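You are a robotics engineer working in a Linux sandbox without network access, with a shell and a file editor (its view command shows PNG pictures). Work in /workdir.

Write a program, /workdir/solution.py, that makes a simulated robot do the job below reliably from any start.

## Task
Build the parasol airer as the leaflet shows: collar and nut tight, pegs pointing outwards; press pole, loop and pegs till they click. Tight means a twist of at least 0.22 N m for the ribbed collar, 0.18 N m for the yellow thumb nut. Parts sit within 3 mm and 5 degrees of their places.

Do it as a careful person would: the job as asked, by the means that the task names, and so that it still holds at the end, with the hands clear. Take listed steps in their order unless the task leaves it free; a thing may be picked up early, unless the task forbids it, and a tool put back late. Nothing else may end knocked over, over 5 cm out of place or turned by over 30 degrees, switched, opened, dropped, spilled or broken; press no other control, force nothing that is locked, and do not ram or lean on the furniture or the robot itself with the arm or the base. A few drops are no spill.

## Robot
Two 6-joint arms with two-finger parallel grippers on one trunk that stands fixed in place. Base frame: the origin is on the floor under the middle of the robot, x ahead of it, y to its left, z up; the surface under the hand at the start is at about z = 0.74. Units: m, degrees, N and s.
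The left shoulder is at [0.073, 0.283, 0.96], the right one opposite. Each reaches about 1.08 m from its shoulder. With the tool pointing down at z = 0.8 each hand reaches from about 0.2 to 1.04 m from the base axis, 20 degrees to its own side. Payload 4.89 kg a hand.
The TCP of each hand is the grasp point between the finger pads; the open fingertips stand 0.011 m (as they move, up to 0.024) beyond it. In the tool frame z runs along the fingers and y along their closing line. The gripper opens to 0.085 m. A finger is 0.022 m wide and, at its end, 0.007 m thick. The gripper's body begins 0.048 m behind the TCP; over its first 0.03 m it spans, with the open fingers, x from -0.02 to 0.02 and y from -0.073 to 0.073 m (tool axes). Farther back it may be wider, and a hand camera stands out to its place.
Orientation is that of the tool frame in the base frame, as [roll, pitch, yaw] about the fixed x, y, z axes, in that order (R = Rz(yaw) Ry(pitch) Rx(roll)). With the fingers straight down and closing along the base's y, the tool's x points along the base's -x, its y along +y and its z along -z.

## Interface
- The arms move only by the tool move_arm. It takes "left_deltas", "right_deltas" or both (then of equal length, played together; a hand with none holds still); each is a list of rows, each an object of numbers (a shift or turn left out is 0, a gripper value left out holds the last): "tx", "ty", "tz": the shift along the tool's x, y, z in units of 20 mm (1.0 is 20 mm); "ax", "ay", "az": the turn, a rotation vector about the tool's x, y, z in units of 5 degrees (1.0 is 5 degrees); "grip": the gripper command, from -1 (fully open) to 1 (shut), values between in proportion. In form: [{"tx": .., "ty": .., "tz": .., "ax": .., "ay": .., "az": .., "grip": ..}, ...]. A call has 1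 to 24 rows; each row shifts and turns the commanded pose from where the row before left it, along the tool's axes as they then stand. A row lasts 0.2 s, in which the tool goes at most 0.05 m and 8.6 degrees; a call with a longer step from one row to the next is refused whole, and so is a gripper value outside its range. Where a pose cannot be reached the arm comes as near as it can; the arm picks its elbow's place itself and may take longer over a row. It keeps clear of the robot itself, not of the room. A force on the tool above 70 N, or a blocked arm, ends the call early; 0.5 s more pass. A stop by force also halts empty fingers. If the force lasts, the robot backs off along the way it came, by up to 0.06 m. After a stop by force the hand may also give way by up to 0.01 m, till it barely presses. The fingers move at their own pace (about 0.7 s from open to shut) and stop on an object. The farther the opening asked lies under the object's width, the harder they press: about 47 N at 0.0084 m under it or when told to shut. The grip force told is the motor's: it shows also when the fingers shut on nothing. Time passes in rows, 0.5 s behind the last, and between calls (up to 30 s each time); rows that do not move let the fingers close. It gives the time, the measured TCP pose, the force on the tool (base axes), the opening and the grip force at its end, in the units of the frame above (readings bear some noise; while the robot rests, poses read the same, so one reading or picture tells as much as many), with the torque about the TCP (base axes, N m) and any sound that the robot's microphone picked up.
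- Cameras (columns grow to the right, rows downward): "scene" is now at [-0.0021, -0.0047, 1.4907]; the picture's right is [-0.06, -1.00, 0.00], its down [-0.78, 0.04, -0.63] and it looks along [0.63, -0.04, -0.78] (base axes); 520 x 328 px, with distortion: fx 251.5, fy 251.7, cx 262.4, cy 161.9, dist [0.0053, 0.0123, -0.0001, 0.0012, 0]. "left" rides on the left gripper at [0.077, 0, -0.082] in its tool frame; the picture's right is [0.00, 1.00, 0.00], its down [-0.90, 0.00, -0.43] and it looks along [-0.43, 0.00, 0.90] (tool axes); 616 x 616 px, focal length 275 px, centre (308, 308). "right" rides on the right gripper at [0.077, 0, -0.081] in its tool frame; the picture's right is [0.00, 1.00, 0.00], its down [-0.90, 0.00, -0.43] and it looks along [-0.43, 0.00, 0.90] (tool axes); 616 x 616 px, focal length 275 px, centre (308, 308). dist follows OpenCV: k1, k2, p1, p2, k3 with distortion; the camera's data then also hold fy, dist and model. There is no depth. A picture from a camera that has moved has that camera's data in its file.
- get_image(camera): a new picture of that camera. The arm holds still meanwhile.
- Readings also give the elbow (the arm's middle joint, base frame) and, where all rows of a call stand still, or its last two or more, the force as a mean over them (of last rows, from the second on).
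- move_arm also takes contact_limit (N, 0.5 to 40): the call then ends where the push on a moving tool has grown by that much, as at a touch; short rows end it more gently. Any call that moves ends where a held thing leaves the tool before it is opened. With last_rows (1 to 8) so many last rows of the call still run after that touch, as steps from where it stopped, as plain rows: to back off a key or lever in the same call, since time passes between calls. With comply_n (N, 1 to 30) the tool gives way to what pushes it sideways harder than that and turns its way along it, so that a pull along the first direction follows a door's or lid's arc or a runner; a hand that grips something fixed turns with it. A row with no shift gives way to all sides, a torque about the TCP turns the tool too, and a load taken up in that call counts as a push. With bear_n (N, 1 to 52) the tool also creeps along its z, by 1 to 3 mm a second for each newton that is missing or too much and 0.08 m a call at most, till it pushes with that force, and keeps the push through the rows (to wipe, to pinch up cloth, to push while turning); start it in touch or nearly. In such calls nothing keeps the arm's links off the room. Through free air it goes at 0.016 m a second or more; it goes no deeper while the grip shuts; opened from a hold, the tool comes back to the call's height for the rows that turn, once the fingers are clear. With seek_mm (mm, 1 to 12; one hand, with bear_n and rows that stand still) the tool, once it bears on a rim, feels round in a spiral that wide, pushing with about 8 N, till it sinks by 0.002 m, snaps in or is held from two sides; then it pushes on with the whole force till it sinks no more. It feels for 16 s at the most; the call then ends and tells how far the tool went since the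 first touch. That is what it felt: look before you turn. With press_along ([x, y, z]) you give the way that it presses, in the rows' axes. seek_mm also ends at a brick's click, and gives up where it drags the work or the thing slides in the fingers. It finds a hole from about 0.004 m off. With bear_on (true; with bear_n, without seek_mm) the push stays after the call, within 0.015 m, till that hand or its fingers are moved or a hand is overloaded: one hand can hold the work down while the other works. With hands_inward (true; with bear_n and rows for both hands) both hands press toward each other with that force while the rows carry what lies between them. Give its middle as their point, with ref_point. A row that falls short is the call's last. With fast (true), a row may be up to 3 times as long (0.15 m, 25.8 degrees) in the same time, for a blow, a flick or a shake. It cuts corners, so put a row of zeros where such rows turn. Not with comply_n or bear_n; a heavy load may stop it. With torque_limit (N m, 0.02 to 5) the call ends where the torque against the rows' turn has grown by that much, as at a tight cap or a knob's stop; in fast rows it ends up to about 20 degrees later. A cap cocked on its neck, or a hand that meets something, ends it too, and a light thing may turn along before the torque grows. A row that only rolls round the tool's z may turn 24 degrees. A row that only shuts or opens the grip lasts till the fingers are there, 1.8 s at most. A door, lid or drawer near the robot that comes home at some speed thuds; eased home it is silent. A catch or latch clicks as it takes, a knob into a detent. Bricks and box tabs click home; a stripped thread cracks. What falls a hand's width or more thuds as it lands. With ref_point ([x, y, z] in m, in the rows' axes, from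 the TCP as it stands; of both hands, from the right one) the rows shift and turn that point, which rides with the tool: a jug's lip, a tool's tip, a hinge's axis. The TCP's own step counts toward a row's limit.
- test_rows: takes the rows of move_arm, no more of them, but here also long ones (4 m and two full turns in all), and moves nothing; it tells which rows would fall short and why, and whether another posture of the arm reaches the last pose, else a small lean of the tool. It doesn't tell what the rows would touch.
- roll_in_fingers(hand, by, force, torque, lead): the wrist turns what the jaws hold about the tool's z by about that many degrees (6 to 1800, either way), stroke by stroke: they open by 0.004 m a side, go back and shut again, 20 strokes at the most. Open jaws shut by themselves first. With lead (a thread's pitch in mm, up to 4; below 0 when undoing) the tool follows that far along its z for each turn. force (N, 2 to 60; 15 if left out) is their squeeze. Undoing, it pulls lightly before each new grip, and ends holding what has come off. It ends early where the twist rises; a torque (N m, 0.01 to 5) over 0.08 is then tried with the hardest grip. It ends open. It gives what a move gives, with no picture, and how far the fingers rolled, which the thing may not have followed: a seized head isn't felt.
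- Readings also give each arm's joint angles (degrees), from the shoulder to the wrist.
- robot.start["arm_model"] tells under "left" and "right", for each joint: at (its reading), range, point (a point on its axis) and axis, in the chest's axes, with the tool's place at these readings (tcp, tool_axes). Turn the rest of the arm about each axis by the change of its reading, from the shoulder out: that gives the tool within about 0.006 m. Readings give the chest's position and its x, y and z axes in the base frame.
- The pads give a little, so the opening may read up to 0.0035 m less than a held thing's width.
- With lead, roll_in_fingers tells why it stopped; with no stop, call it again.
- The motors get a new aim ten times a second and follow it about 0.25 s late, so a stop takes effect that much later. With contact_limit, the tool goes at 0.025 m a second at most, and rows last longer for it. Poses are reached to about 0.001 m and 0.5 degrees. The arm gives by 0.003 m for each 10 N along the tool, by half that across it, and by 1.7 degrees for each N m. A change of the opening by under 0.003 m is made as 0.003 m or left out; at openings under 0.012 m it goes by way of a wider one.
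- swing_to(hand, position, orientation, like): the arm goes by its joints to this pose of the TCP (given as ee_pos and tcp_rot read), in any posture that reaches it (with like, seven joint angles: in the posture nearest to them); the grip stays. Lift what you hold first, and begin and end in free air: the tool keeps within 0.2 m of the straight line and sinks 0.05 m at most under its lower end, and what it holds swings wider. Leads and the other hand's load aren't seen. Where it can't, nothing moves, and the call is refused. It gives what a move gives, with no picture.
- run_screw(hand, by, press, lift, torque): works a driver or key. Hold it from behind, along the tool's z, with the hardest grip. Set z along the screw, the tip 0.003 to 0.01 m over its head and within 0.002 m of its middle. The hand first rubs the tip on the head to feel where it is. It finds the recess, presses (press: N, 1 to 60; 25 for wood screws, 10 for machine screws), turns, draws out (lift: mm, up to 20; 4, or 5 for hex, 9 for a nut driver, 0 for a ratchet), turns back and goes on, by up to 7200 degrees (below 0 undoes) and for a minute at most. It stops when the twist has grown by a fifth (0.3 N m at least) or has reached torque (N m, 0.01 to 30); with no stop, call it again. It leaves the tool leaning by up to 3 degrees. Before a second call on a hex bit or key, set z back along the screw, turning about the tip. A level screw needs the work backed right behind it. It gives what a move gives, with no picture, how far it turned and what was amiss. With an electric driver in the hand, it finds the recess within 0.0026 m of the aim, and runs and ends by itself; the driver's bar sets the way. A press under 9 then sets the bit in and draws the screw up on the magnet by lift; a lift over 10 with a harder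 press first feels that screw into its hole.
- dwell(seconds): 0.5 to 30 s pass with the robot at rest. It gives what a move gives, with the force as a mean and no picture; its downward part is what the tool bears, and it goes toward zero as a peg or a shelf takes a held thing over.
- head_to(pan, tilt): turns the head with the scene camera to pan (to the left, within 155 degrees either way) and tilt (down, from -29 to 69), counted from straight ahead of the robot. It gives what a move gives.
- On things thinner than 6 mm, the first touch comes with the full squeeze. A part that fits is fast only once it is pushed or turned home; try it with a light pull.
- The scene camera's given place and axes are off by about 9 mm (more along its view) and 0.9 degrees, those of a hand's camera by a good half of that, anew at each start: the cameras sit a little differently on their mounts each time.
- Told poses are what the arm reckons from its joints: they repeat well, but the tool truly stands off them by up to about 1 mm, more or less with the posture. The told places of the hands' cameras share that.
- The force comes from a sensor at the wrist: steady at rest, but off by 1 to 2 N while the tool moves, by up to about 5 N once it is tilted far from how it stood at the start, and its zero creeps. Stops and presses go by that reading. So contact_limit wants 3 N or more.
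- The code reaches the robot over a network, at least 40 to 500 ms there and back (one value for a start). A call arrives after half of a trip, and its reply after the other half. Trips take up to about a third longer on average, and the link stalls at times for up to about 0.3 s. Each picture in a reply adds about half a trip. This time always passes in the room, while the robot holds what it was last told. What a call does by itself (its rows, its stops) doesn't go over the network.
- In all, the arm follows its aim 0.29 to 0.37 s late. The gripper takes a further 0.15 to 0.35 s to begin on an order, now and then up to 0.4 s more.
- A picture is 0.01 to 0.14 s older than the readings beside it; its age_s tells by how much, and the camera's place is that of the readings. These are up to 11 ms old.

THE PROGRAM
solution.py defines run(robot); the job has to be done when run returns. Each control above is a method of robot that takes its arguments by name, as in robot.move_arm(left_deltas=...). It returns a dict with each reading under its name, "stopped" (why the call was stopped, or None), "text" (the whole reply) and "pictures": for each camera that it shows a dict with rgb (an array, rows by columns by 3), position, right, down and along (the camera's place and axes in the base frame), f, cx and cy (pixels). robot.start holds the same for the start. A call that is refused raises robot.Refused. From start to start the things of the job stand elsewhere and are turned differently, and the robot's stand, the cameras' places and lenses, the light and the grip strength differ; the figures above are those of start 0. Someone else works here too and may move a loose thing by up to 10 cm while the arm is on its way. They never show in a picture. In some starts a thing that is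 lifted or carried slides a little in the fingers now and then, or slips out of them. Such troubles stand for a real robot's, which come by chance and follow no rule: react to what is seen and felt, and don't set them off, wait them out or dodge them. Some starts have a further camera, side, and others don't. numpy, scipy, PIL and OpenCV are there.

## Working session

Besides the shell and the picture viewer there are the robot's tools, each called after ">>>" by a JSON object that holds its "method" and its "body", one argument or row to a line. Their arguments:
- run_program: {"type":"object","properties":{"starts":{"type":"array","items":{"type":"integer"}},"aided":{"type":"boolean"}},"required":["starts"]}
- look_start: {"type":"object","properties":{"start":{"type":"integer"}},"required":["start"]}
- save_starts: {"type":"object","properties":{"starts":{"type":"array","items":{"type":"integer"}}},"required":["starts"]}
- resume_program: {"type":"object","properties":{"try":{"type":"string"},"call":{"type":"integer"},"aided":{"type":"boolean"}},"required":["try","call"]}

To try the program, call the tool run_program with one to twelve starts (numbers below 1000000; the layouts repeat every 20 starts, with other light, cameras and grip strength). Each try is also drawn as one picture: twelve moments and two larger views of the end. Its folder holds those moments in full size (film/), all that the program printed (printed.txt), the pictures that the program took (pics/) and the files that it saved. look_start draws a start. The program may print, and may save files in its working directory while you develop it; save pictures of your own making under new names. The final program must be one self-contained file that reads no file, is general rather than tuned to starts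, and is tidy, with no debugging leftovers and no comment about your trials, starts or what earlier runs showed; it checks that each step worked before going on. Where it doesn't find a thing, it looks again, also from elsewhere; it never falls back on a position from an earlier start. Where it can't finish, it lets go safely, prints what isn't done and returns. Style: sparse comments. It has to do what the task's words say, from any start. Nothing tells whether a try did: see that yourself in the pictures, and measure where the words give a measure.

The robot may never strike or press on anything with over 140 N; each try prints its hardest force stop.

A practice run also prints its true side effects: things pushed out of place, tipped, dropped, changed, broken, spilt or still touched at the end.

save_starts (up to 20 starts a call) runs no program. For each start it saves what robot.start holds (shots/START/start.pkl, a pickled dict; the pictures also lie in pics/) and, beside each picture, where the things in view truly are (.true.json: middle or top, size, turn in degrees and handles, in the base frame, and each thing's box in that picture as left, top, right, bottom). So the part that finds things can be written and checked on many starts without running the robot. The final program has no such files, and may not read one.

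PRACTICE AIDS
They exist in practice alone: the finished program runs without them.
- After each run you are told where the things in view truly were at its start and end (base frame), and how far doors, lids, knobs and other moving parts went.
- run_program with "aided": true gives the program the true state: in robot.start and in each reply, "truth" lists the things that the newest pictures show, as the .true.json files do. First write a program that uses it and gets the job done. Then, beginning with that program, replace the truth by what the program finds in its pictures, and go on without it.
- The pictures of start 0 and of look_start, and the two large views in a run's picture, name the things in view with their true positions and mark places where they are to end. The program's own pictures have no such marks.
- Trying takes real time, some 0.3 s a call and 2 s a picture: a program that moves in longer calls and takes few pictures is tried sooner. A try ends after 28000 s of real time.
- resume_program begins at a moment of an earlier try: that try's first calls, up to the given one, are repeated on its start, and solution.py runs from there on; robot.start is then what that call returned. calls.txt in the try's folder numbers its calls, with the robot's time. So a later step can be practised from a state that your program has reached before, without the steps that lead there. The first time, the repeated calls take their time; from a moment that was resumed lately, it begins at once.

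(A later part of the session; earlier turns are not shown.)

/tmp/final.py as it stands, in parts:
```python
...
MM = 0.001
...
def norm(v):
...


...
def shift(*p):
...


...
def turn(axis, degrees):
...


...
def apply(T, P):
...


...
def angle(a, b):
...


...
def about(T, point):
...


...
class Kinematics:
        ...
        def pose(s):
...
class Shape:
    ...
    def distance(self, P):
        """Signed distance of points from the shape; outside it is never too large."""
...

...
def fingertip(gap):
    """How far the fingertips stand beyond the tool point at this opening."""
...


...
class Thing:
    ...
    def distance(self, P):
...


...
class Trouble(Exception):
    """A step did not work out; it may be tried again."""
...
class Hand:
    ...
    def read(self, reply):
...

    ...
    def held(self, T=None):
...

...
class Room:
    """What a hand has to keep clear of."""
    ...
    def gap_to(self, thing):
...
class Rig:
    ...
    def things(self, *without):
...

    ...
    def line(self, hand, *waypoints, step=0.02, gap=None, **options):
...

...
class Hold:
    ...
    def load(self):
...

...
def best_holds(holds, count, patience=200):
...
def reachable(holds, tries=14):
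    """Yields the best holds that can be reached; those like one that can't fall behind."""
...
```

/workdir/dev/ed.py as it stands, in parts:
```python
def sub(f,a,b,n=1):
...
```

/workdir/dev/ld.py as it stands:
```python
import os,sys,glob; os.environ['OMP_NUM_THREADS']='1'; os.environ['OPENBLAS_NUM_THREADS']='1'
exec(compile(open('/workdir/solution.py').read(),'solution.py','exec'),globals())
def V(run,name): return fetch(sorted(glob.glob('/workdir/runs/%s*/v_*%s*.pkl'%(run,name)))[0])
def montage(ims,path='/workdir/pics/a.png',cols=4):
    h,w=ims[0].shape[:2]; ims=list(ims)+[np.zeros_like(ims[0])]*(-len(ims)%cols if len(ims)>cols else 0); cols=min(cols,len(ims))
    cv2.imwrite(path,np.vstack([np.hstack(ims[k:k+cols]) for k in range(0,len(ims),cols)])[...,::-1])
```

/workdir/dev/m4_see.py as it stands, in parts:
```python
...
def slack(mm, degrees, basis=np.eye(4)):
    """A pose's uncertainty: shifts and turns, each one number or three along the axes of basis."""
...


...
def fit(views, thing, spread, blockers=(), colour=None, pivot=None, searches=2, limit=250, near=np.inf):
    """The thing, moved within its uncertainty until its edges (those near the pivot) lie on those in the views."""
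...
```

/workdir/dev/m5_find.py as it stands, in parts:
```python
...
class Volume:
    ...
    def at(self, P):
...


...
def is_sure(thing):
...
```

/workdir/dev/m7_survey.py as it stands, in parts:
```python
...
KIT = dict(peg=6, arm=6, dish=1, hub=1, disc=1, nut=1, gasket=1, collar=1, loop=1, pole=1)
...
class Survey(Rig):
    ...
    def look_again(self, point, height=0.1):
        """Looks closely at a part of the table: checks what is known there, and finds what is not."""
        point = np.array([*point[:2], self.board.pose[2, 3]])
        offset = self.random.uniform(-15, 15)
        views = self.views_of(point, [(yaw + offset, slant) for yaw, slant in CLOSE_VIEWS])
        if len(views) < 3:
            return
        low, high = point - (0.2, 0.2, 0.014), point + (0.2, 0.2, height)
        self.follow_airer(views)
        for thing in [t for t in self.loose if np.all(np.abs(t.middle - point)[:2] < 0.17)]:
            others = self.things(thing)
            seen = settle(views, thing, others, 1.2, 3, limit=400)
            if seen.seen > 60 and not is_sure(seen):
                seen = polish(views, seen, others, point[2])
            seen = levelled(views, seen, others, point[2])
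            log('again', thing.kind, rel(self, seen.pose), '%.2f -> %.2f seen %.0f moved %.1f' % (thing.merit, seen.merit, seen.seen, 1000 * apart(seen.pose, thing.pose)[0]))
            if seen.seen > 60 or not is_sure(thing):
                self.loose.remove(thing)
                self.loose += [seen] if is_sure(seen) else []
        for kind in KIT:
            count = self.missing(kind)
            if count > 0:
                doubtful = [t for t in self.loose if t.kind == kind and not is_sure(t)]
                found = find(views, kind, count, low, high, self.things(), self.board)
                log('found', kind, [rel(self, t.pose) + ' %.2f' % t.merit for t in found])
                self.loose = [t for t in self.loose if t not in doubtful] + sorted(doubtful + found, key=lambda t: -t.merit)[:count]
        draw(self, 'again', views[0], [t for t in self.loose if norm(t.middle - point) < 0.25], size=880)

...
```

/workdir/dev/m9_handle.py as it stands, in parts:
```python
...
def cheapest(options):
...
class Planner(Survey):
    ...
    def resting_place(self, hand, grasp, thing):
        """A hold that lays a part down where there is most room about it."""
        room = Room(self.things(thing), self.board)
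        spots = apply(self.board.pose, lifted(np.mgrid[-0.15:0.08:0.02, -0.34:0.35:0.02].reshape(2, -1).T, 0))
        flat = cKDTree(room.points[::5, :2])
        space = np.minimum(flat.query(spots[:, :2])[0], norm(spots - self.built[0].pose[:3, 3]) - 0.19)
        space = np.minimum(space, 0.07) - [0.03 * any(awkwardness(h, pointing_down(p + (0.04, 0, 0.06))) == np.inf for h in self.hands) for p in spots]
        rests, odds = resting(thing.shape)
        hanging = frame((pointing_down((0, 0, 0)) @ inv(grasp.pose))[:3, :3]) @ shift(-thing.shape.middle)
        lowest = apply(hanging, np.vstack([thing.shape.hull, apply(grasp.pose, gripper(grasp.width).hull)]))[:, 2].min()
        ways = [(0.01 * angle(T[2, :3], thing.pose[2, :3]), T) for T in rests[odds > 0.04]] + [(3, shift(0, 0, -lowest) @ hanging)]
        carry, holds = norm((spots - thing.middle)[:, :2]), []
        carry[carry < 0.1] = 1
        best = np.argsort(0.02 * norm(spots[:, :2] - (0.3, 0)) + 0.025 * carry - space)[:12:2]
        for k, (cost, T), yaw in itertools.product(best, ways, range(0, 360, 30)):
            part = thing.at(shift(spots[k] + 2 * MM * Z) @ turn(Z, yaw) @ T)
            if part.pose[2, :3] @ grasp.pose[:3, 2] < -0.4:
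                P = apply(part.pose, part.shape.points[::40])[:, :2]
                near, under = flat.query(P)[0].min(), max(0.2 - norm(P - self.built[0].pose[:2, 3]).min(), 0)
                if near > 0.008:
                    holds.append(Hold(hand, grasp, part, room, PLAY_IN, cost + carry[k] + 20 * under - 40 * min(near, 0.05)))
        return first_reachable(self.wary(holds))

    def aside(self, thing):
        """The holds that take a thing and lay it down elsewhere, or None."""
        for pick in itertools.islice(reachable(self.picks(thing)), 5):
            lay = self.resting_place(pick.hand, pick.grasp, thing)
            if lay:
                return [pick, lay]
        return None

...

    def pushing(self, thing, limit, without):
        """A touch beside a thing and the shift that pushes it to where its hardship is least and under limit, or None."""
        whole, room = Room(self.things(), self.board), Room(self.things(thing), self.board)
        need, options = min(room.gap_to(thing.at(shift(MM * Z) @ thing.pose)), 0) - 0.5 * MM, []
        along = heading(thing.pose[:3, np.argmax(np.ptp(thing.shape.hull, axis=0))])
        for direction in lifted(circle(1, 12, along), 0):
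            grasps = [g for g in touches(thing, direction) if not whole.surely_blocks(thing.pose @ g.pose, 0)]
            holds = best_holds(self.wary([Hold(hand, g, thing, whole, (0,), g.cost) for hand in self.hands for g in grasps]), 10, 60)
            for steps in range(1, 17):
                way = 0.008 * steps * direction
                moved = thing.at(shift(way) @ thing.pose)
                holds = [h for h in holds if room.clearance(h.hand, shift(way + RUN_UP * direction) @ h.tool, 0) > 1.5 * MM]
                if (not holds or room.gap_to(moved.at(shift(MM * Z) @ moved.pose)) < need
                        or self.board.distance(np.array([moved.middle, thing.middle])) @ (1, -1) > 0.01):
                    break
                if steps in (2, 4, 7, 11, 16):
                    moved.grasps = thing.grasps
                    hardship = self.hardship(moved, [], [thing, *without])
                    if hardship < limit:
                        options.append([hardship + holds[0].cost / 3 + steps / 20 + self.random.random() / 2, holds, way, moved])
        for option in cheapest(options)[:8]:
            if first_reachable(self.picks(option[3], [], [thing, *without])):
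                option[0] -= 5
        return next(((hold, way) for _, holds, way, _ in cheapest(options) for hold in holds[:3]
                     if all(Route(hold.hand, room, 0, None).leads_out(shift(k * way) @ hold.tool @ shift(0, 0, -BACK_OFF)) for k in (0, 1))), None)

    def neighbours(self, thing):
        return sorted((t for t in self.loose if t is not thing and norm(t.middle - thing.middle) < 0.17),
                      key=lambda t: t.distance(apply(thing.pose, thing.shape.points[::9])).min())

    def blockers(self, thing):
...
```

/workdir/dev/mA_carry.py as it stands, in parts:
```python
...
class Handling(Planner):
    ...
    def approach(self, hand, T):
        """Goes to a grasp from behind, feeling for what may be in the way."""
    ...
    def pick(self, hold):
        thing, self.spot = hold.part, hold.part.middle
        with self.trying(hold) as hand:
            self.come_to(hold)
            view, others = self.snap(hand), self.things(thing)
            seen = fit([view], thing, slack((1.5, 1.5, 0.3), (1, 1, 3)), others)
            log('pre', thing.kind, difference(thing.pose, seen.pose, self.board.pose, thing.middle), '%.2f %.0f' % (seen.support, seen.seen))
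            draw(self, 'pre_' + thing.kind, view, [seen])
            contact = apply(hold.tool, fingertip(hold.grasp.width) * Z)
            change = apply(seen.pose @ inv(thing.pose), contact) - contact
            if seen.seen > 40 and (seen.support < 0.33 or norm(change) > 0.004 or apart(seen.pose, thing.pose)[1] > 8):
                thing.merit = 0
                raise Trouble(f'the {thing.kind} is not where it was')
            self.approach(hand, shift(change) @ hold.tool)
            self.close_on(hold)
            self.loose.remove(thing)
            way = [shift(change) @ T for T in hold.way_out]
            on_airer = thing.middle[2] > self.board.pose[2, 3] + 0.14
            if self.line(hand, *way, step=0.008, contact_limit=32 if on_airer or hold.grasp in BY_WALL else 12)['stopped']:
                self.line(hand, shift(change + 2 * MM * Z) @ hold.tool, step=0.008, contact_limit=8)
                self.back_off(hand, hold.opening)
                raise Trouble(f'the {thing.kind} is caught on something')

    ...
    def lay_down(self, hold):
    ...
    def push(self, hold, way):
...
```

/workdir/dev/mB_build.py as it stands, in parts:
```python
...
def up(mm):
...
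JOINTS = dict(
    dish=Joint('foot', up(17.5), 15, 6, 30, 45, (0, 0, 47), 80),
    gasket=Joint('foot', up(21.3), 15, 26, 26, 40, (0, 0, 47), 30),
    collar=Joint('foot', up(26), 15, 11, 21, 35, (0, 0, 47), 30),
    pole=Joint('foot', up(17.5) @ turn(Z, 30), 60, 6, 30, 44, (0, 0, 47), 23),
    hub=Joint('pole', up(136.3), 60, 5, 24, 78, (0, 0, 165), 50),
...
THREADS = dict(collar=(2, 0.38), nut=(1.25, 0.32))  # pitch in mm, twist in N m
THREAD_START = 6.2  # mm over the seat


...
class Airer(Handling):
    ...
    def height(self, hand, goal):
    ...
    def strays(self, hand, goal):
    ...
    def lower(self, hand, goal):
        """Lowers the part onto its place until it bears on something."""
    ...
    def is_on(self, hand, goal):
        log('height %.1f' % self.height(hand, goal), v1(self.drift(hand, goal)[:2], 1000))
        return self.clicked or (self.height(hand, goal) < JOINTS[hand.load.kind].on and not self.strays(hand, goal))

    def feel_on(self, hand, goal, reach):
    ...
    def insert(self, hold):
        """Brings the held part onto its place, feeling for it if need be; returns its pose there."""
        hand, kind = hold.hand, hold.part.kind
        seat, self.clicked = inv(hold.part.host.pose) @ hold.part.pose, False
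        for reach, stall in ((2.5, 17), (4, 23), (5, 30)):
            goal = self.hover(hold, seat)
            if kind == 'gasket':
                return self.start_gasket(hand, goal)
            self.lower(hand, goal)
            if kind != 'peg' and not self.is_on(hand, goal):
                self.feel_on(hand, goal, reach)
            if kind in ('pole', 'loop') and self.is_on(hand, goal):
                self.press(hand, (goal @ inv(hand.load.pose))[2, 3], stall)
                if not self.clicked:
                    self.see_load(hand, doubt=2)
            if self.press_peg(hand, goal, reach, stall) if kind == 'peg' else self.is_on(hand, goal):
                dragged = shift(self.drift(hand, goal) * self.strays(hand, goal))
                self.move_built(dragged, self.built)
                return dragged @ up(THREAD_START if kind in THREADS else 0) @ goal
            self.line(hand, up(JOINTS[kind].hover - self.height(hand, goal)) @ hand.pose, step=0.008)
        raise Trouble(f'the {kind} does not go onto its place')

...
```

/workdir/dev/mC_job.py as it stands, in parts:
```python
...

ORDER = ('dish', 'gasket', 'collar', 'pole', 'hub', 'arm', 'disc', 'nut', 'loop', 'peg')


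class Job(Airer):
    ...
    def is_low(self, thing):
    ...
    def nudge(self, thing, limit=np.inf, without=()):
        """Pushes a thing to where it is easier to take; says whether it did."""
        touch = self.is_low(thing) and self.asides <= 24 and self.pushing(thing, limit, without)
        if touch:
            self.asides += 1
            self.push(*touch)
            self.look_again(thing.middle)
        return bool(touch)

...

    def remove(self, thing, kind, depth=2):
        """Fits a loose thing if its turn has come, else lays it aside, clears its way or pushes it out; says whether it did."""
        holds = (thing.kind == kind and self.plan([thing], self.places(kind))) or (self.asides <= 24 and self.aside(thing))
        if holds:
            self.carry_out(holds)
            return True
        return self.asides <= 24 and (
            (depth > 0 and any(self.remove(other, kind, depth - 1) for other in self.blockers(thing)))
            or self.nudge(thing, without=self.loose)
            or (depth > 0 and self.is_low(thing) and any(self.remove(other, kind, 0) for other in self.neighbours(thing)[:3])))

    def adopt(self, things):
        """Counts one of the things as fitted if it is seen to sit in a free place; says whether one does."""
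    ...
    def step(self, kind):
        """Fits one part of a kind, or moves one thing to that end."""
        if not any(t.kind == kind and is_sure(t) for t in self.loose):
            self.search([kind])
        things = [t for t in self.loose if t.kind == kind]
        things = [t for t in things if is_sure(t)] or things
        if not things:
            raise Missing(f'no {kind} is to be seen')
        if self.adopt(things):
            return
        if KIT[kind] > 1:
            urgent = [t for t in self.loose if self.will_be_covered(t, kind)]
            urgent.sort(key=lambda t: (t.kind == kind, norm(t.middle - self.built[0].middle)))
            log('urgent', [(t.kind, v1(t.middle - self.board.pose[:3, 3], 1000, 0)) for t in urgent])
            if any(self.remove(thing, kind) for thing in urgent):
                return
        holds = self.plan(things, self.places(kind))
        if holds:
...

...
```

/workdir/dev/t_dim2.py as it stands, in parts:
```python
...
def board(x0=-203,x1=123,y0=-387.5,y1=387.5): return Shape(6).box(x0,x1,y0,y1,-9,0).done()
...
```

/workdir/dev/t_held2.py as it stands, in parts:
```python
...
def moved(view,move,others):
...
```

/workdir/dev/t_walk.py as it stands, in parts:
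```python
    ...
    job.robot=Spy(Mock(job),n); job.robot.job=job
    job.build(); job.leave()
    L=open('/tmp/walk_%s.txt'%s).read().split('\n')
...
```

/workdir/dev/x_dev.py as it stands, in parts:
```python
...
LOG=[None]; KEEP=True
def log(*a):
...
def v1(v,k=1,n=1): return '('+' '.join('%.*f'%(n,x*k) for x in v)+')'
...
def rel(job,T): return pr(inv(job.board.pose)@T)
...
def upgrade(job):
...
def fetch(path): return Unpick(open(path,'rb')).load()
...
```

```bash
cd /workdir/dev && sed -n '/^def settle/,/^def is_sure/p' m5_find.py; grep -n "def resting" -A22 m5_find.py m2_shape.py | cut -d- -f3- | head -30
```

```text
def settle(views, thing, blockers, mm=2.5, degrees=8, searches=2, limit=120):
    """A loose part fitted to the views from a rough pose."""
    size = np.ptp(thing.shape.hull, axis=0)
    turns = np.minimum(degrees, degrees * 0.05 / np.sqrt(size @ size - size ** 2))
    colour = COLOURS[thing.kind] if COLOURS[thing.kind] == 'pink' else None
    return judge(views, fit(views, thing, slack(mm, turns, thing.pose), blockers, colour, searches=searches, limit=limit), blockers)


def look_alikes(kind):
    """Changes of pose that leave a part's outline much as it is."""
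    if kind == 'arm':
        return [about(turn(Z, end) @ turn(X, roll), (0.055, 0, 0.00575)) for end in (0, 180) for roll in (0, 90, 180, 270)]
    if kind == 'peg':
        return [about(turn(Z, roll), (0.02, 0, 0)) for roll in (0, 35, -35, 90, 180, 270)]
    if kind == 'loop':
        return [about(turn(Y, spin), (0, 0, 0.0295)) for spin in range(0, 360, 40)]
    if kind == 'pole':
        ways = [end @ turn(Z, roll) for end in (np.eye(4), about(turn(X, 180), SHAPES[kind].middle)) for roll in (0, 20, 40)]
        return ways + [shift(0, 0, mm * MM) for mm in (-16, -8, 8, 16)]
    return [turn(Z, spin) for spin in dict(hub=(0, 20, 40), nut=(0, 12, 24)).get(kind, (0,))]


def polish(views, thing, others, level):
    """The best of a part's look-alike poses."""
    def worth(t):
        sunk = max(0, level - 10.5 * MM - apply(t.pose, t.shape.hull)[:, 2].min()) / MM
        return t.seen * (t.support - 0.15) * (0.35 + 0.65 * t.tint) * (1 - 0.02 * sunk - 3 * max([overlap(t, o) for o in others]))
    wide = dict(arm=(5, 1.2, 1.2), pole=(2, 2, 4)).get(thing.kind, 2)
    for _ in range(3 if thing.kind == 'pole' else 2):
        tries = [settle(views, thing.at(thing.pose @ T), others, wide, 7, limit=400) for T in look_alikes(thing.kind)]
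        thing = max(tries, key=worth)
        if thing is tries[0]:
            break
    return thing


def levelled(views, thing, others, level):
    """A round part that lies flat, set upright and exactly on what bears it."""
    tilt = angle(thing.pose[:3, 2], Z)
    if thing.kind not in ROUND or 10 < tilt < (181 if thing.kind == 'dish' else 170):
        return thing
    bottom = thing.middle[2] - thing.shape.middle[2]
    tops = level + np.array([-9, 0, dict(gasket=10, disc=7.5).get(thing.kind, 0)]) * MM
    bottom = next((top for top in tops if abs(top - bottom) < 2.5 * MM), bottom)
    flat = thing.at(shift(*thing.middle[:2], bottom) @ turn(Z, heading(thing.pose[:3, 0])))
    return judge(views, fit(views, flat, slack((1, 1, 0.01), (0.01, 0.01, 4)), others), others)


def is_sure(thing):
m5_find.py:55:def resting(shape):
    """The ways that a shape lies on a level top, as poses over the origin, and how likely each is."""
    hull, centre, faces = ConvexHull(shape.hull), shape.points.mean(0), {}
    for corners, plane in zip(shape.hull[hull.simplices], hull.equations):
        faces.setdefault(tuple(np.round(plane, 4)), []).append(corners)
    poses, odds = [], []
    for plane, triangles in faces.items():
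        R = swing(plane[:3], -Z)
        base = ConvexHull(((np.vstack(triangles) - centre) @ R.T)[:, :2], qhull_options='QJ')
        if base.equations[:, 2].max() < 1.5 * MM:
            poses.append(frame(R, -R @ centre - Z * (np.dot(plane[:3], centre) + plane[3])))
            odds.append(base.volume)
    return np.array(poses), np.array(odds) / sum(odds)


def guesses(volume, kind, level, random, count):
    """Poses in which the part fills the coloured cells and has none about it, best first."""
    shape = SHAPES[kind]
    seeds = np.argwhere(volume.value > 0.72) * volume.CELL + volume.low
    if len(seeds) < 8:
        return []
    skin = np.float32(shape.skin[random.choice(len(shape.skin), 110, replace=False)])
    P, N = skin[:, :3] - np.float32(shape.middle), skin[:, 3:]
```

```bash
cd /workdir/dev && python3 - <<'E'
import glob,re
out=[]
for f in sorted(glob.glob('/workdir/runs/0[2-4]*/log.txt')):
    if int(f.split('/')[-2][:3])<28: continue
    L=open(f).read().split('\n'); kind=None
    for k,l in enumerate(L):
        if l.startswith('held '): kind=l.split()[1]; held=l; 
        if l.startswith('goal') and kind=='arm':
            H=[x[7:] for x in L[k:k+16] if x.startswith('height')]
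            if H and float(H[0].split()[0])>4: print(f.split('/')[-2],held[9:],'|',l[5:],'|',H[0],H[-1])
            elif H: out.append(float(H[0].split()[0]))
print(len(out),min(out),max(out))
E
python3 - <<'E'
from PIL import Image
import glob
d='/workdir/runs/045_start81/'
F=sorted(glob.glob(d+'o_3[345]*.jpg'))[:6]; print([f[len(d):] for f in F])
W=Image.new('RGB',(1500,1000))
for k,f in enumerate(F): W.paste(Image.open(f).resize((500,500)),(500*(k%3),500*(k//3)))
W.save('/workdir/pics/a.png')
E
```

```text
028_start41 (0.7 -0.0 2.1) (0.6 -1.3 -0.2) 0.63 57 | (-0.1 1.8 0.5) (0.0 0.0 -0.4) 0.57 262 | 12.8 (0.9 0.3) 0.4 (0.8 0.6)
028_start44 (3.1 -0.1 -0.1) (-0.2 -0.7 0.0) 0.71 75 | (-0.2 1.5 0.9) (0.0 0.0 -0.1) 0.65 344 | 17.0 (2.4 -0.4) -1.1 (1.1 -0.0)
028_start53 (0.7 -0.0 0.3) (0.0 1.0 0.2) 0.57 99 | (1.1 -1.9 0.1) (-0.0 0.0 0.0) 0.69 363 | 19.1 (1.7 1.5) 0.7 (0.4 1.4)
029_start47 (-0.4 0.1 0.2) (0.0 -6.5 -0.3) 0.57 52 | (-0.5 0.7 -0.0) (0.0 -0.0 0.2) 0.50 253 | 16.9 (0.1 -0.1) 0.6 (-2.1 0.3)
029_start48 (-1.3 -0.7 0.2) (-1.1 -7.3 1.5) 0.46 63 | (0.1 -2.0 0.1) (0.0 0.0 0.3) 0.66 309 | 18.4 (-0.5 -0.1) 14.2 (1.7 -2.4)
029_start48 (-5.3 -0.2 -0.4) (-0.1 -2.8 0.4) 0.46 58 | (-0.1 0.2 0.0) (0.0 0.0 0.7) 0.63 320 | 14.0 (-0.6 -0.3) 4.8 (1.8 -11.1)
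029_start55 (-1.4 -0.1 -0.3) (0.4 -4.9 0.3) 0.78 41 | (0.1 -0.3 0.1) (-0.0 -0.0 -0.1) 0.61 342 | 16.5 (0.5 0.0) -1.2 (2.7 0.0)
030_start79 (0.0 0.1 0.1) (0.2 -0.5 0.2) 0.54 102 | (-0.3 0.5 0.2) (0.0 -0.0 -0.1) 0.51 236 | 10.0 (-1.5 1.8) 9.5 (-2.7 5.5)
030_start79 (0.0 -0.1 0.1) (-0.1 -0.3 0.0) 0.56 103 | (0.7 -0.7 0.5) (-0.0 0.0 -2.0) 0.48 250 | 9.2 (-1.9 2.5) -0.5 (-7.7 6.3)
030_start79 (0.0 0.0 0.1) (0.0 -0.4 -0.0) 0.55 102 | (0.3 0.0 0.5) (-0.0 0.0 -0.4) 0.52 237 | 9.2 (-1.5 2.2) -0.8 (-8.3 7.1)
045_start81 (1.1 0.0 0.1) (-0.0 -1.8 0.1) 0.40 186 | (-1.1 0.5 -0.1) (0.0 0.0 -0.9) 0.36 257 | 9.6 (0.2 0.6) 0.8 (3.2 -0.4)
157 -4.5 2.6
['o_332_take.jpg', 'o_332_take0.jpg', 'o_341_held_arm.jpg', 'o_341_hover_arm.jpg', 'o_352_after_arm.jpg']
```

View /workdir/pics/a.png

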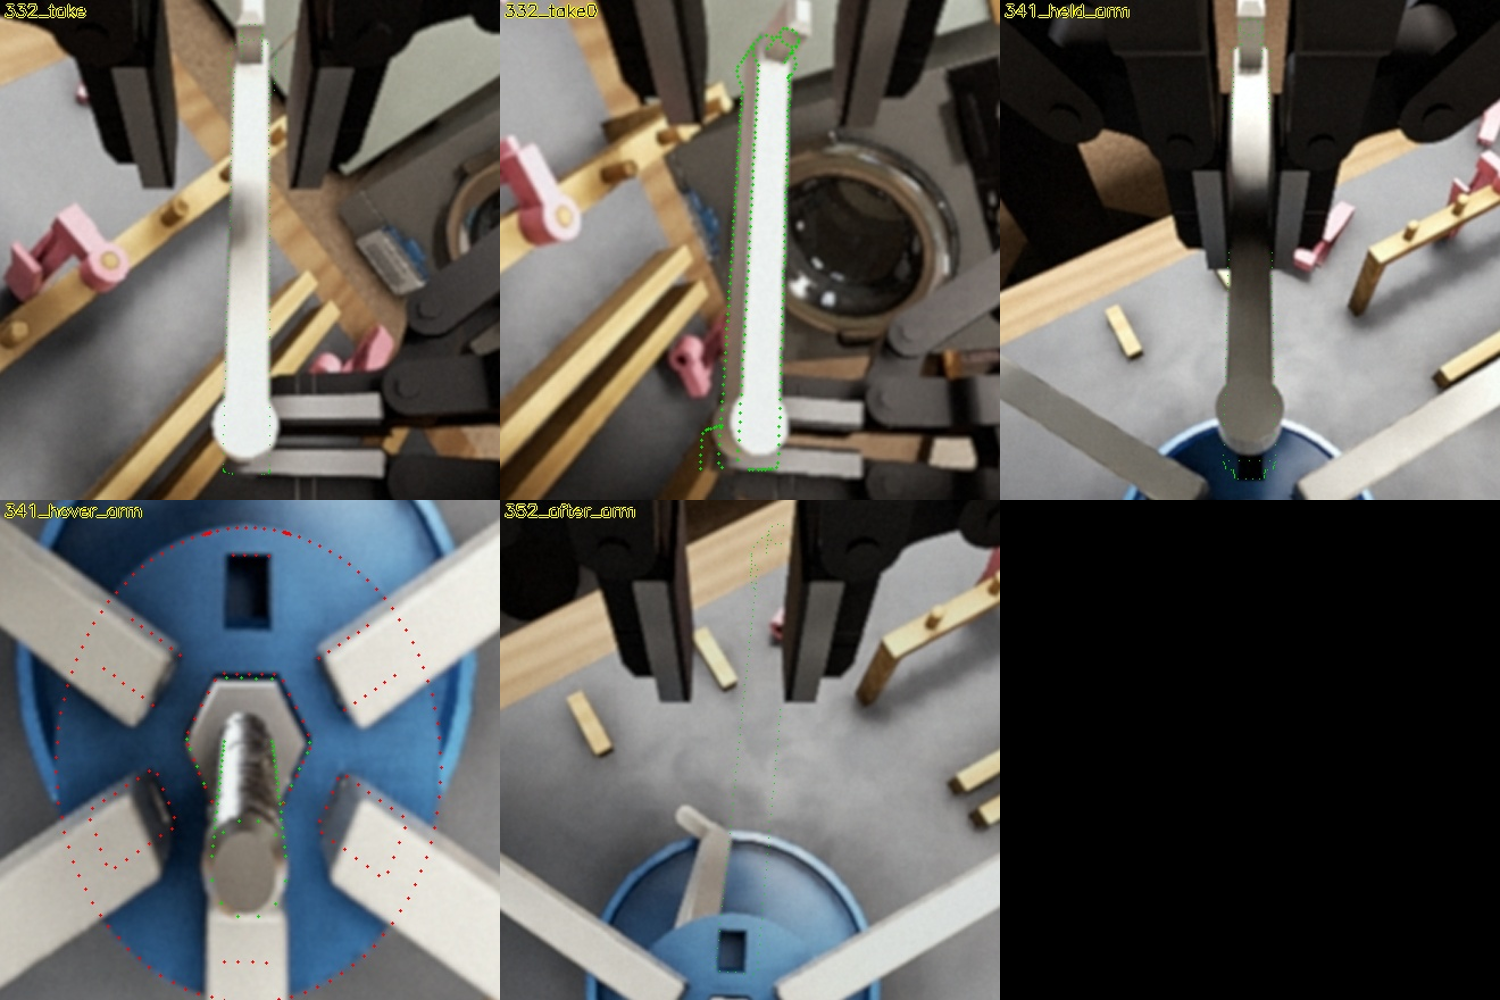

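```bash
cd /workdir/dev && grep -n "^def draw" -A14 x_dev.py | cut -c1-170; grep -n "^def clearly_better" -A4 m4_see.py m5_find.py | cut -c1-170; cat > t_flip.py <<'E'
from ld import *
FL=dict(arm=about(turn(Y,180),(0.055,0,0.00575)),peg=about(turn(Z,180),(0.02,0,0)))
for run in sys.argv[1:]:
    for f in sorted(glob.glob('/workdir/runs/%s/v_*.pkl'%run)):
        nm=os.path.basename(f)[2:-4]
        if not any(k in nm for k in ('pre_arm','pre_peg','held_arm')): continue
        d=fetch(f); view,things=d[0],d[1]; t=things[0]
        a=fit([view],t,slack(1.5,2),[]); b=fit([view],t.at(t.pose@FL[t.kind]),slack(1.5,2),[],searches=3)
        print(run,nm,'%.2f %.0f | %.2f %.0f  %+.2f'%(a.support,a.seen,b.support,b.seen,b.support-a.support))
E
(python3 t_flip.py 045_start81 030_start79 045_start95 045_start98 045_start93 > /tmp/f1.txt 2>&1 & python3 t_flip.py 045_start84 045_start92 045_start83 045_start86 030_start74 > /tmp/f2.txt 2>&1; wait); cat /tmp/f1.txt /tmp/f2.txt | wc -l;  cat /tmp/f1.txt /tmp/f2.txt | sort -k8 -g -r | head -32
```

```text
88:def draw(job,name,view,things,**kw):
89-    im=overlay(view,things,**kw); name='%03d_%s'%(job.robot.n,name)
90-    cv2.putText(im,name,(3,14),0,.5,(255,255,0),2); cv2.putText(im,name,(3,14),0,.5,(0,0,0),1)
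91-    cv2.imwrite('o_%s.jpg'%name,im[...,::-1])
92-    if KEEP: view.picture=None; keep('v_'+name,(view,things,job.things(),[h.pose for h in job.hands],[h.load for h in job.hands]))
93-def guarded(f):
94-    def run(robot):
95-        try: f(robot)
96-        except Exception as e:
97-            log(traceback.format_exc()[-900:]); print('EXC',repr(e)[:100])
98-    return run
99-
100-def difference(a, b, basis, point):
101-    C = frame(basis[:3, :3], point)
102-    return pr(inv(C) @ b @ inv(a) @ C)
m4_see.py:197:def clearly_better(found, other):
m4_see.py-198-    return found if found.support > other.support + 0.1 and found.seen > 0.6 * other.seen else other
m4_see.py-199-
m4_see.py-200-
m4_see.py-201-def shake(strength, J, weight, x, width, random):
235
045_start81 341_held_arm 0.46 92 | 0.61 92  +0.15
045_start84 239_pre_peg 0.45 171 | 0.55 176  +0.10
045_start81 326_held_arm 0.61 168 | 0.69 169  +0.08
045_start81 320_pre_arm 0.30 190 | 0.38 193  +0.08
030_start79 271_held_arm 0.62 53 | 0.63 56  +0.01
045_start98 797_pre_peg 0.18 135 | 0.17 130  -0.00
045_start84 572_pre_peg 0.57 142 | 0.57 146  -0.00
045_start92 149_held_arm 0.70 93 | 0.69 78  -0.02
045_start93 350_held_arm 0.69 108 | 0.66 104  -0.03
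045_start84 657_pre_peg 0.60 143 | 0.57 145  -0.03
045_start81 233_held_arm 0.69 114 | 0.66 100  -0.03
045_start86 474_pre_peg 0.74 136 | 0.71 121  -0.04
045_start84 742_pre_peg 0.64 141 | 0.59 143  -0.04
045_start84 467_pre_peg 0.63 141 | 0.59 142  -0.04
030_start74 503_pre_peg 0.73 149 | 0.68 136  -0.04
045_start95 144_held_arm 0.69 110 | 0.64 109  -0.05
045_start92 210_held_arm 0.68 114 | 0.63 102  -0.05
030_start79 263_pre_arm 0.70 151 | 0.65 144  -0.05
030_start74 687_pre_peg 0.53 207 | 0.48 206  -0.05
045_start92 205_pre_arm 0.76 154 | 0.70 151  -0.06
045_start86 406_pre_peg 0.78 151 | 0.72 140  -0.06
045_start86 165_held_arm 0.72 152 | 0.67 141  -0.06
045_start84 1026_pre_peg 0.64 147 | 0.58 141  -0.06
045_start81 228_pre_arm 0.76 158 | 0.70 149  -0.06
030_start74 709_pre_peg 0.63 170 | 0.57 159  -0.06
045_start93 565_pre_peg 0.76 148 | 0.70 142  -0.07
045_start86 438_pre_peg 0.77 142 | 0.70 134  -0.07
045_start86 392_pre_peg 0.75 152 | 0.68 142  -0.07
045_start86 158_pre_arm 0.73 169 | 0.66 167  -0.07
045_start84 615_pre_peg 0.64 141 | 0.57 145  -0.07
045_start84 530_pre_peg 0.66 141 | 0.59 143  -0.07
045_start84 445_pre_peg 0.68 144 | 0.61 145  -0.07
```

```bash
cd /workdir/dev && python3 - <<'E'
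from ed import sub
sub('m5_find.py', '''def look_alikes(kind):
''', '''REVERSED = dict(arm=about(turn(Y, 180), (0.055, 0, 0.00575)), peg=about(turn(Z, 180), (0.02, 0, 0)))


def look_alikes(kind):
''')
sub('m7_survey.py', "if seen.seen > 60 and not is_sure(seen):", "if seen.seen > 60 and (not is_sure(seen) or (seen.kind in REVERSED and seen.merit < 0.46)):")
sub('mA_carry.py', '''                raise Trouble(f'the {thing.kind} is not where it was')
            self.approach(''', '''                raise Trouble(f'the {thing.kind} is not where it was')
            self.approach(''')
sub('mA_carry.py', '''            contact = apply(hold.tool, fingertip(hold.grasp.width) * Z)
''', '''            if thing.kind in REVERSED and seen.seen > 40:
                turned = fit([view], seen.at(seen.pose @ REVERSED[thing.kind]), slack(1.5, 2), others, searches=3)
                log('reversed %.2f' % turned.support)
                if turned.support > max(seen.support + 0.06, 0.33) and turned.seen > 0.9 * seen.seen:
                    thing.pose = turned.pose
                    raise Trouble(f'the {thing.kind} lies the other way round')
            contact = apply(hold.tool, fingertip(hold.grasp.width) * Z)
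''')
sub('mB_build.py', '''            self.lower(hand, goal)
            if kind != 'peg' and not''', '''            self.lower(hand, goal)
            if kind == 'arm' and abs(self.height(hand, goal) - PIN_LENGTH) < 1.5:
                self.line(hand, up(25) @ hand.pose, step=0.008)
                hand.load = hand.load.at(hand.load.pose @ REVERSED[kind])
                raise Trouble('the arm is held the wrong way round')
            if kind != 'peg' and not''')
sub('mB_build.py', "THREAD_START = 6.2  # mm over the seat", "THREAD_START = 6.2  # mm over the seat\nPIN_LENGTH = 9.5  # mm; an arm held by the wrong end stands on its pin")
sub('mB_build.py', '''        return self.clicked or (self.height(hand, goal) < JOINTS[hand.load.kind].on and not self.strays(hand, goal))
''', '''        tipped = hand.load.kind == 'arm' and angle(hand.held()[0].pose[:3, 2], Z) > 7
        return self.clicked or (self.height(hand, goal) < JOINTS[hand.load.kind].on and not self.strays(hand, goal) and not tipped)
''')
sub('m9_handle.py', "        carry[carry < 0.1] = 1\n", "        carry += (carry < 0.1) + 3 * (carry < 0.07)\n")
sub('m9_handle.py', '''    def aside(self, thing):
        """The holds that take a thing and lay it down elsewhere, or None."""
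        for pick in itertools.islice(reachable(self.picks(thing)), 5):
''', '''    def aside(self, thing, tangled=()):
        """The holds that take a thing and lay it down elsewhere, or None; it may brush the tangled things as it comes out."""
        picks = self.picks(thing)
        if tangled:
            picks, room = best_holds(picks, 30), Room(self.things(thing, *tangled), self.board)
            for pick in picks:
                pick.room = room
        for pick in itertools.islice(reachable(picks), 5):
''')
sub('m9_handle.py', '''    def pushing(self, thing, limit, without):
        """A touch beside a thing and the shift that pushes it to where its hardship is least and under limit, or None."""
        whole, room = Room(self.things(), self.board), Room(self.things(thing), self.board)
        need, options = min(room.gap_to(thing.at(shift(MM * Z) @ thing.pose)), 0) - 0.5 * MM, []
''', '''    def pushing(self, thing, limit, without, tangled=()):
        """A touch beside a thing and the shift that pushes it to where its hardship is least and under limit, or None."""
        whole, room = Room(self.things(), self.board), Room(self.things(thing, *tangled), self.board)

        def margins(way):
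            return np.array([room.gap_to(t.at(shift(way + MM * Z) @ t.pose)) for t in (thing, *tangled)])
        need, options = np.minimum(margins(0), 0) - 0.5 * MM, []
''')
sub('m9_handle.py', '''                if (not holds or room.gap_to(moved.at(shift(MM * Z) @ moved.pose)) < need
                        or self.board.distance(np.array([moved.middle, thing.middle])) @ (1, -1) > 0.01):
''', '''                if (not holds or np.any(margins(way) < need)
                        or any(self.board.distance(np.array([t.middle + way, t.middle])) @ (1, -1) > 0.01 for t in (thing, *tangled))):
''')
sub('m9_handle.py', '''    def neighbours(self, thing):
        return sorted((t for t in self.loose if t is not thing and norm(t.middle - thing.middle) < 0.17),
                      key=lambda t: t.distance(apply(thing.pose, thing.shape.points[::9])).min())
''', '''    def neighbours(self, thing, within=np.inf):
        points = apply(thing.pose, thing.shape.points[::9])
        near = cheapest((t.distance(points).min(), t) for t in self.loose if t is not thing and norm(t.middle - thing.middle) < 0.17)
        return [t for gap, t in near if gap < within]
''')
sub('mC_job.py', '''    def remove(self, thing, kind, depth=2):
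''', '''    def untangle(self, thing):
        """Pulls a thing out from among those that touch it, or else pushes them all along; says whether it did."""
        tangled, spot = self.neighbours(thing, 0.004), thing.middle
        holds = tangled and self.aside(thing, tangled)
        touch = tangled and not holds and self.pushing(thing, np.inf, self.loose, tangled)
        if holds:
            self.pick(holds[0])
            self.loose = [t for t in self.loose if t not in tangled]
            self.lay_down(holds[1])
            self.look_again(self.spot)
        elif touch:
            self.push(*touch)
            for other in tangled:
                other.pose = shift(thing.middle - spot) @ other.pose
        else:
            return False
        self.asides += 1
        self.look_again(spot if holds else thing.middle)
        return True

    def remove(self, thing, kind, depth=2):
''')
sub('mC_job.py', '''            or (depth > 0 and self.is_low(thing) and any(self.remove(other, kind, 0) for other in self.neighbours(thing)[:3])))
''', '''            or (depth > 0 and self.is_low(thing)
                and (any(self.remove(other, kind, 0) for other in self.neighbours(thing, 0.05)[:3]) or self.untangle(thing))))
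''')
s=open('mC_job.py').read().replace('self.asides <= 24','self.asides < MOST_ASIDES')
s=s.replace("'loop', 'peg')\n","'loop', 'peg')\nMOST_ASIDES = 32\n",1).replace("if KIT[kind] > 1:\n            urgent","if KIT[kind] > 1 and self.asides < MOST_ASIDES / 2:\n            urgent")
open('mC_job.py','w').write(s)
E
./mk.sh x_dev.py e_full.py; grep -n "MOST_ASIDES" mC_job.py | cut -c1-150; cat > t_84b.py <<'E'
from ld import *
LOG[0]=sys.stdout
job,n=fetch('/workdir/runs/045_start84/ck_%s.pkl'%sys.argv[1]); upgrade(job); B=job.board.pose
for p in ((-.066,.285,.008),(-.047,.238,.008)):
    t=min(job.loose,key=lambda t:norm(t.middle-apply(B,p))); tg=job.neighbours(t,.004); print(rel(job,t.pose),len(tg))
    t0=time.time(); a=job.aside(t,tg); print(' aside',a and [(h.hand.name,'%.2f'%h.cost,rel(job,h.tool)) for h in a],'%.0fs'%(time.time()-t0))
    t0=time.time(); p=job.pushing(t,np.inf,job.loose,tg); print(' push',p and (rel(job,p[0].tool),v1(p[1],1000)),'%.0fs'%(time.time()-t0))
E
(python3 t_84b.py 464 > /tmp/a.txt 2>&1 & python3 t_84b.py 1127 > /tmp/b.txt 2>&1; wait); cut -c1-220 /tmp/a.txt /tmp/b.txt
```

```text
7:MOST_ASIDES = 32
33:        touch = self.is_low(thing) and self.asides < MOST_ASIDES and self.pushing(thing, limit, without)
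74:        holds = (thing.kind == kind and self.plan([thing], self.places(kind))) or (self.asides < MOST_ASIDES and self.aside(thing))
78:        return self.asides < MOST_ASIDES and (
105:        if KIT[kind] > 1 and self.asides < MOST_ASIDES / 2:
(-54.7 259.8 6.7) (79.9 -32.9 47.2) 1
 aside None 1s
 push ('(-49.6 328.5 29.0) (-180.0 -20.0 176.6)', '(-23.9 -21.3 0.0)') 3s
(-51.7 265.2 6.2) (81.2 -32.8 -148.5) 1
 aside None 0s
 push ('(-45.2 176.7 28.4) (-180.0 -20.0 -153.3)', '(-14.4 28.6 0.0)') 4s
(-54.2 259.7 5.8) (79.6 -33.2 47.1) 1
 aside None 1s
 push ('(-44.9 320.9 25.8) (-180.0 0.0 176.4)', '(-12.0 -10.6 0.0)') 2s
(-51.7 265.1 6.2) (80.8 -32.6 -148.2) 1
 aside None 0s
 push ('(-61.5 188.1 26.2) (-180.0 0.0 176.8)', '(1.8 32.0 0.0)') 3s
```

```bash
cd /workdir/dev && cp ../runs/045_start84/ck_271.pkl lay/ck_a.pkl && cp ../runs/045_start84/ck_1127.pkl lay/ck_b.pkl && sed -i 's/job.robot=Spy(Mock(job),n); job.robot.job=job\n//; s/    job.build(); job.leave()/    job.asides=min(job.asides,4); job.build(); job.leave()/' t_walk.py && (timeout 560 python3 t_walk.py a > /tmp/w1.txt 2>&1 & timeout 560 python3 t_walk.py b > /tmp/w2.txt 2>&1; wait); tail -n 12 /tmp/w1.txt /tmp/w2.txt | cut -c1-100; for s in a b; do grep -E "^(plan|push|TROUBLE)" /tmp/walk_$s.txt | cut -c1-130; echo; done
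```

```text
==> /tmp/w1.txt <==
a 157s sim 912 asides 16 pushes ['push peg (-54.4 259.2 6.6) (81.1 -31.9 46.2) (-24.0 -21.2 0.0) lef

==> /tmp/w2.txt <==
b 31s sim 144 asides 7 pushes ['push peg (-54.2 259.7 5.8) (79.6 -33.2 47.1) (-12.0 -10.6 0.0) left 
plan arm (-15.3 176.4 19.1) (-0.8 -0.1 -0.0) right 0.82 w10 o26 (6.7 176.7 47.3) (-179.2 0.1 180.0) | right 0.75 w10 o20 (32.8 -27
plan arm (-15.3 250.0 19.3) (-0.9 0.0 -0.1) left 0.76 w10 o26 (-1.3 250.4 47.5) (-179.1 -0.0 179.9) | left 0.89 w10 o20 (-4.6 -33.
plan peg (-152.1 199.9 16.9) (80.8 -0.2 -26.1) left 1.28 w12 o28 (-154.8 198.5 38.9) (-170.8 0.0 153.9) | left -0.88 w12 o28 (-152
plan arm (-15.4 286.8 19.5) (0.3 0.1 -0.0) left 0.65 w10 o26 (14.7 286.7 42.7) (179.7 -0.1 180.0) | left 1.18 w10 o20 (-45.1 -17.6
plan peg (-53.6 384.8 16.6) (81.4 0.4 -164.0) left 0.35 w12 o28 (-55.6 387.5 35.6) (171.4 -0.0 -163.9) | left 0.09 w12 o28 (-181.6
plan arm (-15.4 323.7 19.5) (0.9 0.1 -0.0) left 0.66 w10 o26 (14.6 323.3 42.7) (179.1 -0.1 180.0) | left 1.41 w10 o20 (9.6 47.8 19
plan peg (-98.9 320.7 72.0) (-0.2 2.2 -179.3) left 0.93 w8 o24 (-115.5 320.4 94.8) (179.8 -20.0 -179.2) | left 3.03 w8 o19 (-130.0
plan arm (-15.4 360.6 19.3) (1.8 0.0 -0.0) left 0.67 w10 o26 (14.6 359.9 42.5) (178.2 -0.0 180.0) | left 2.43 w10 o20 (-36.7 30.9 
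push peg (-54.4 259.2 6.6) (81.1 -31.9 46.2) (-24.0 -21.2 0.0) left (-48.8 327.9 28.9) (-180.0 -20.0 176.4)
plan peg (-75.4 243.5 6.4) (80.8 -32.7 -147.9) left 0.88 w13 o29 (-63.8 214.5 34.6) (-147.3 0.0 122.1) | left 0.01 w13 o29 (-156.0
push peg (-78.4 238.1 6.6) (81.1 -31.9 46.2) (-21.2 24.0 0.0) left (-50.0 215.4 28.9) (-180.0 -20.0 176.4)
plan peg (-175.7 325.4 8.7) (80.5 -30.2 -25.7) left 0.64 w13 o29 (-153.9 352.8 35.2) (-149.8 -0.0 -115.7) | left 0.09 w13 o29 (-60
plan peg (-55.0 245.5 8.7) (80.5 -30.2 -175.7) left 0.65 w13 o29 (-60.2 210.9 35.2) (-149.8 0.0 94.3) | left -0.01 w13 o29 (-153.9
plan peg (-175.7 325.4 8.7) (80.5 -30.2 -25.7) left 0.64 w13 o29 (-153.9 352.8 35.2) (-149.8 -0.0 -115.7) | left 0.09 w13 o29 (-60
plan peg (-55.0 245.5 8.7) (80.5 -30.2 -175.7) left 0.65 w13 o29 (-60.2 210.9 35.2) (-149.8 0.0 94.3) | left -0.01 w13 o29 (-153.9
plan peg (-175.7 325.4 8.7) (80.5 -30.2 -25.7) left 0.64 w13 o29 (-153.9 352.8 35.2) (-149.8 -0.0 -115.7) | left 0.09 w13 o29 (-60
plan peg (-55.0 245.5 8.7) (80.5 -30.2 -175.7) left 0.65 w13 o29 (-60.2 210.9 35.2) (-149.8 0.0 94.3) | left -0.01 w13 o29 (-153.9
plan peg (-175.7 325.4 8.7) (80.5 -30.2 -25.7) left 0.64 w13 o29 (-153.9 352.8 35.2) (-149.8 -0.0 -115.7) | left 0.09 w13 o29 (-60
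plan arm (-152.0 187.6 5.6) (95.6 -1.5 109.1) left 1.18 w12 o28 (-175.5 279.8 29.8) (-174.1 19.9 111.2) | left 0.97 w12 o26 (-23.0
plan disc (-166.8 -250.3 7.5) (-0.0 -0.0 -0.0) right 0.13 w57 o73 (-166.8 -250.3 28.3) (-180.0 0.0 180.0) | right 0.30 w57 o67 (1.
plan nut (-157.9 -330.7 0.0) (-0.0 -0.0 -0.0) right 0.29 w32 o48 (-157.9 -330.7 26.1) (-180.0 0.0 180.0) | right 0.02 w32 o42 (1.1
plan loop (-33.4 -261.1 11.2) (99.3 2.3 94.6) right 1.12 w17 o33 (-34.2 -260.5 27.2) (-177.7 0.0 -175.4) | right 1.00 w17 o31 (-81
plan peg (-130.0 220.6 70.3) (-0.0 22.2 90.0) right 1.12 w14 o30 (-130.0 233.8 94.6) (-180.0 -22.2 -90.0) | right 0.20 w14 o24 (10
plan peg (-179.6 162.6 17.8) (80.5 -0.0 -60.0) left 0.42 w13 o29 (-146.0 158.9 36.0) (-180.0 -0.0 -150.0) | left 0.66 w13 o27 (-35
plan peg (-152.6 -169.6 17.8) (80.5 0.0 30.0) right 0.21 w13 o29 (-152.3 -130.0 32.8) (-180.0 0.0 120.0) | right 0.66 w13 o27 (-85
plan peg (111.3 195.0 7.6) (81.3 1.2 -19.7) left 0.60 w13 o29 (136.3 204.2 28.6) (178.8 -0.0 -109.7) | left 0.68 w13 o27 (-37.4 24
plan peg (-55.0 245.5 8.7) (80.5 -30.2 -175.7) left 0.81 w13 o29 (-61.2 217.7 34.5) (-149.8 0.0 94.3) | left 0.66 w13 o27 (-35.3 2
plan peg (-99.5 262.1 6.6) (81.1 -31.9 46.2) right 2.25 w13 o24 (-126.1 296.8 33.9) (146.5 16.9 125.3) | right 1.05 w13 o27 (-75.9

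push peg (-54.2 259.7 5.8) (79.6 -33.2 47.1) (-12.0 -10.6 0.0) left (-44.9 320.9 25.8) (-180.0 0.0 176.4)
plan peg (-64.3 254.0 6.2) (80.8 -32.6 -148.2) left 1.68 w13 o20 (-53.0 224.9 34.4) (-147.4 0.0 121.8) | left 0.67 w13 o27 (-33.6 
push peg (-66.8 248.5 5.8) (79.6 -33.2 47.1) (-21.2 24.0 0.0) left (-49.0 216.3 28.1) (-180.0 -20.0 176.4)
push peg (-88.1 272.6 5.8) (79.6 -33.2 47.1) (-15.7 -3.2 0.0) left (-47.7 304.7 28.1) (-180.0 -20.0 -168.6)
plan peg (-104.6 269.3 5.8) (79.6 -33.2 47.1) right 2.03 w13 o29 (-127.2 295.1 37.0) (145.2 16.6 125.9) | right 1.01 w13 o27 (-86.
```

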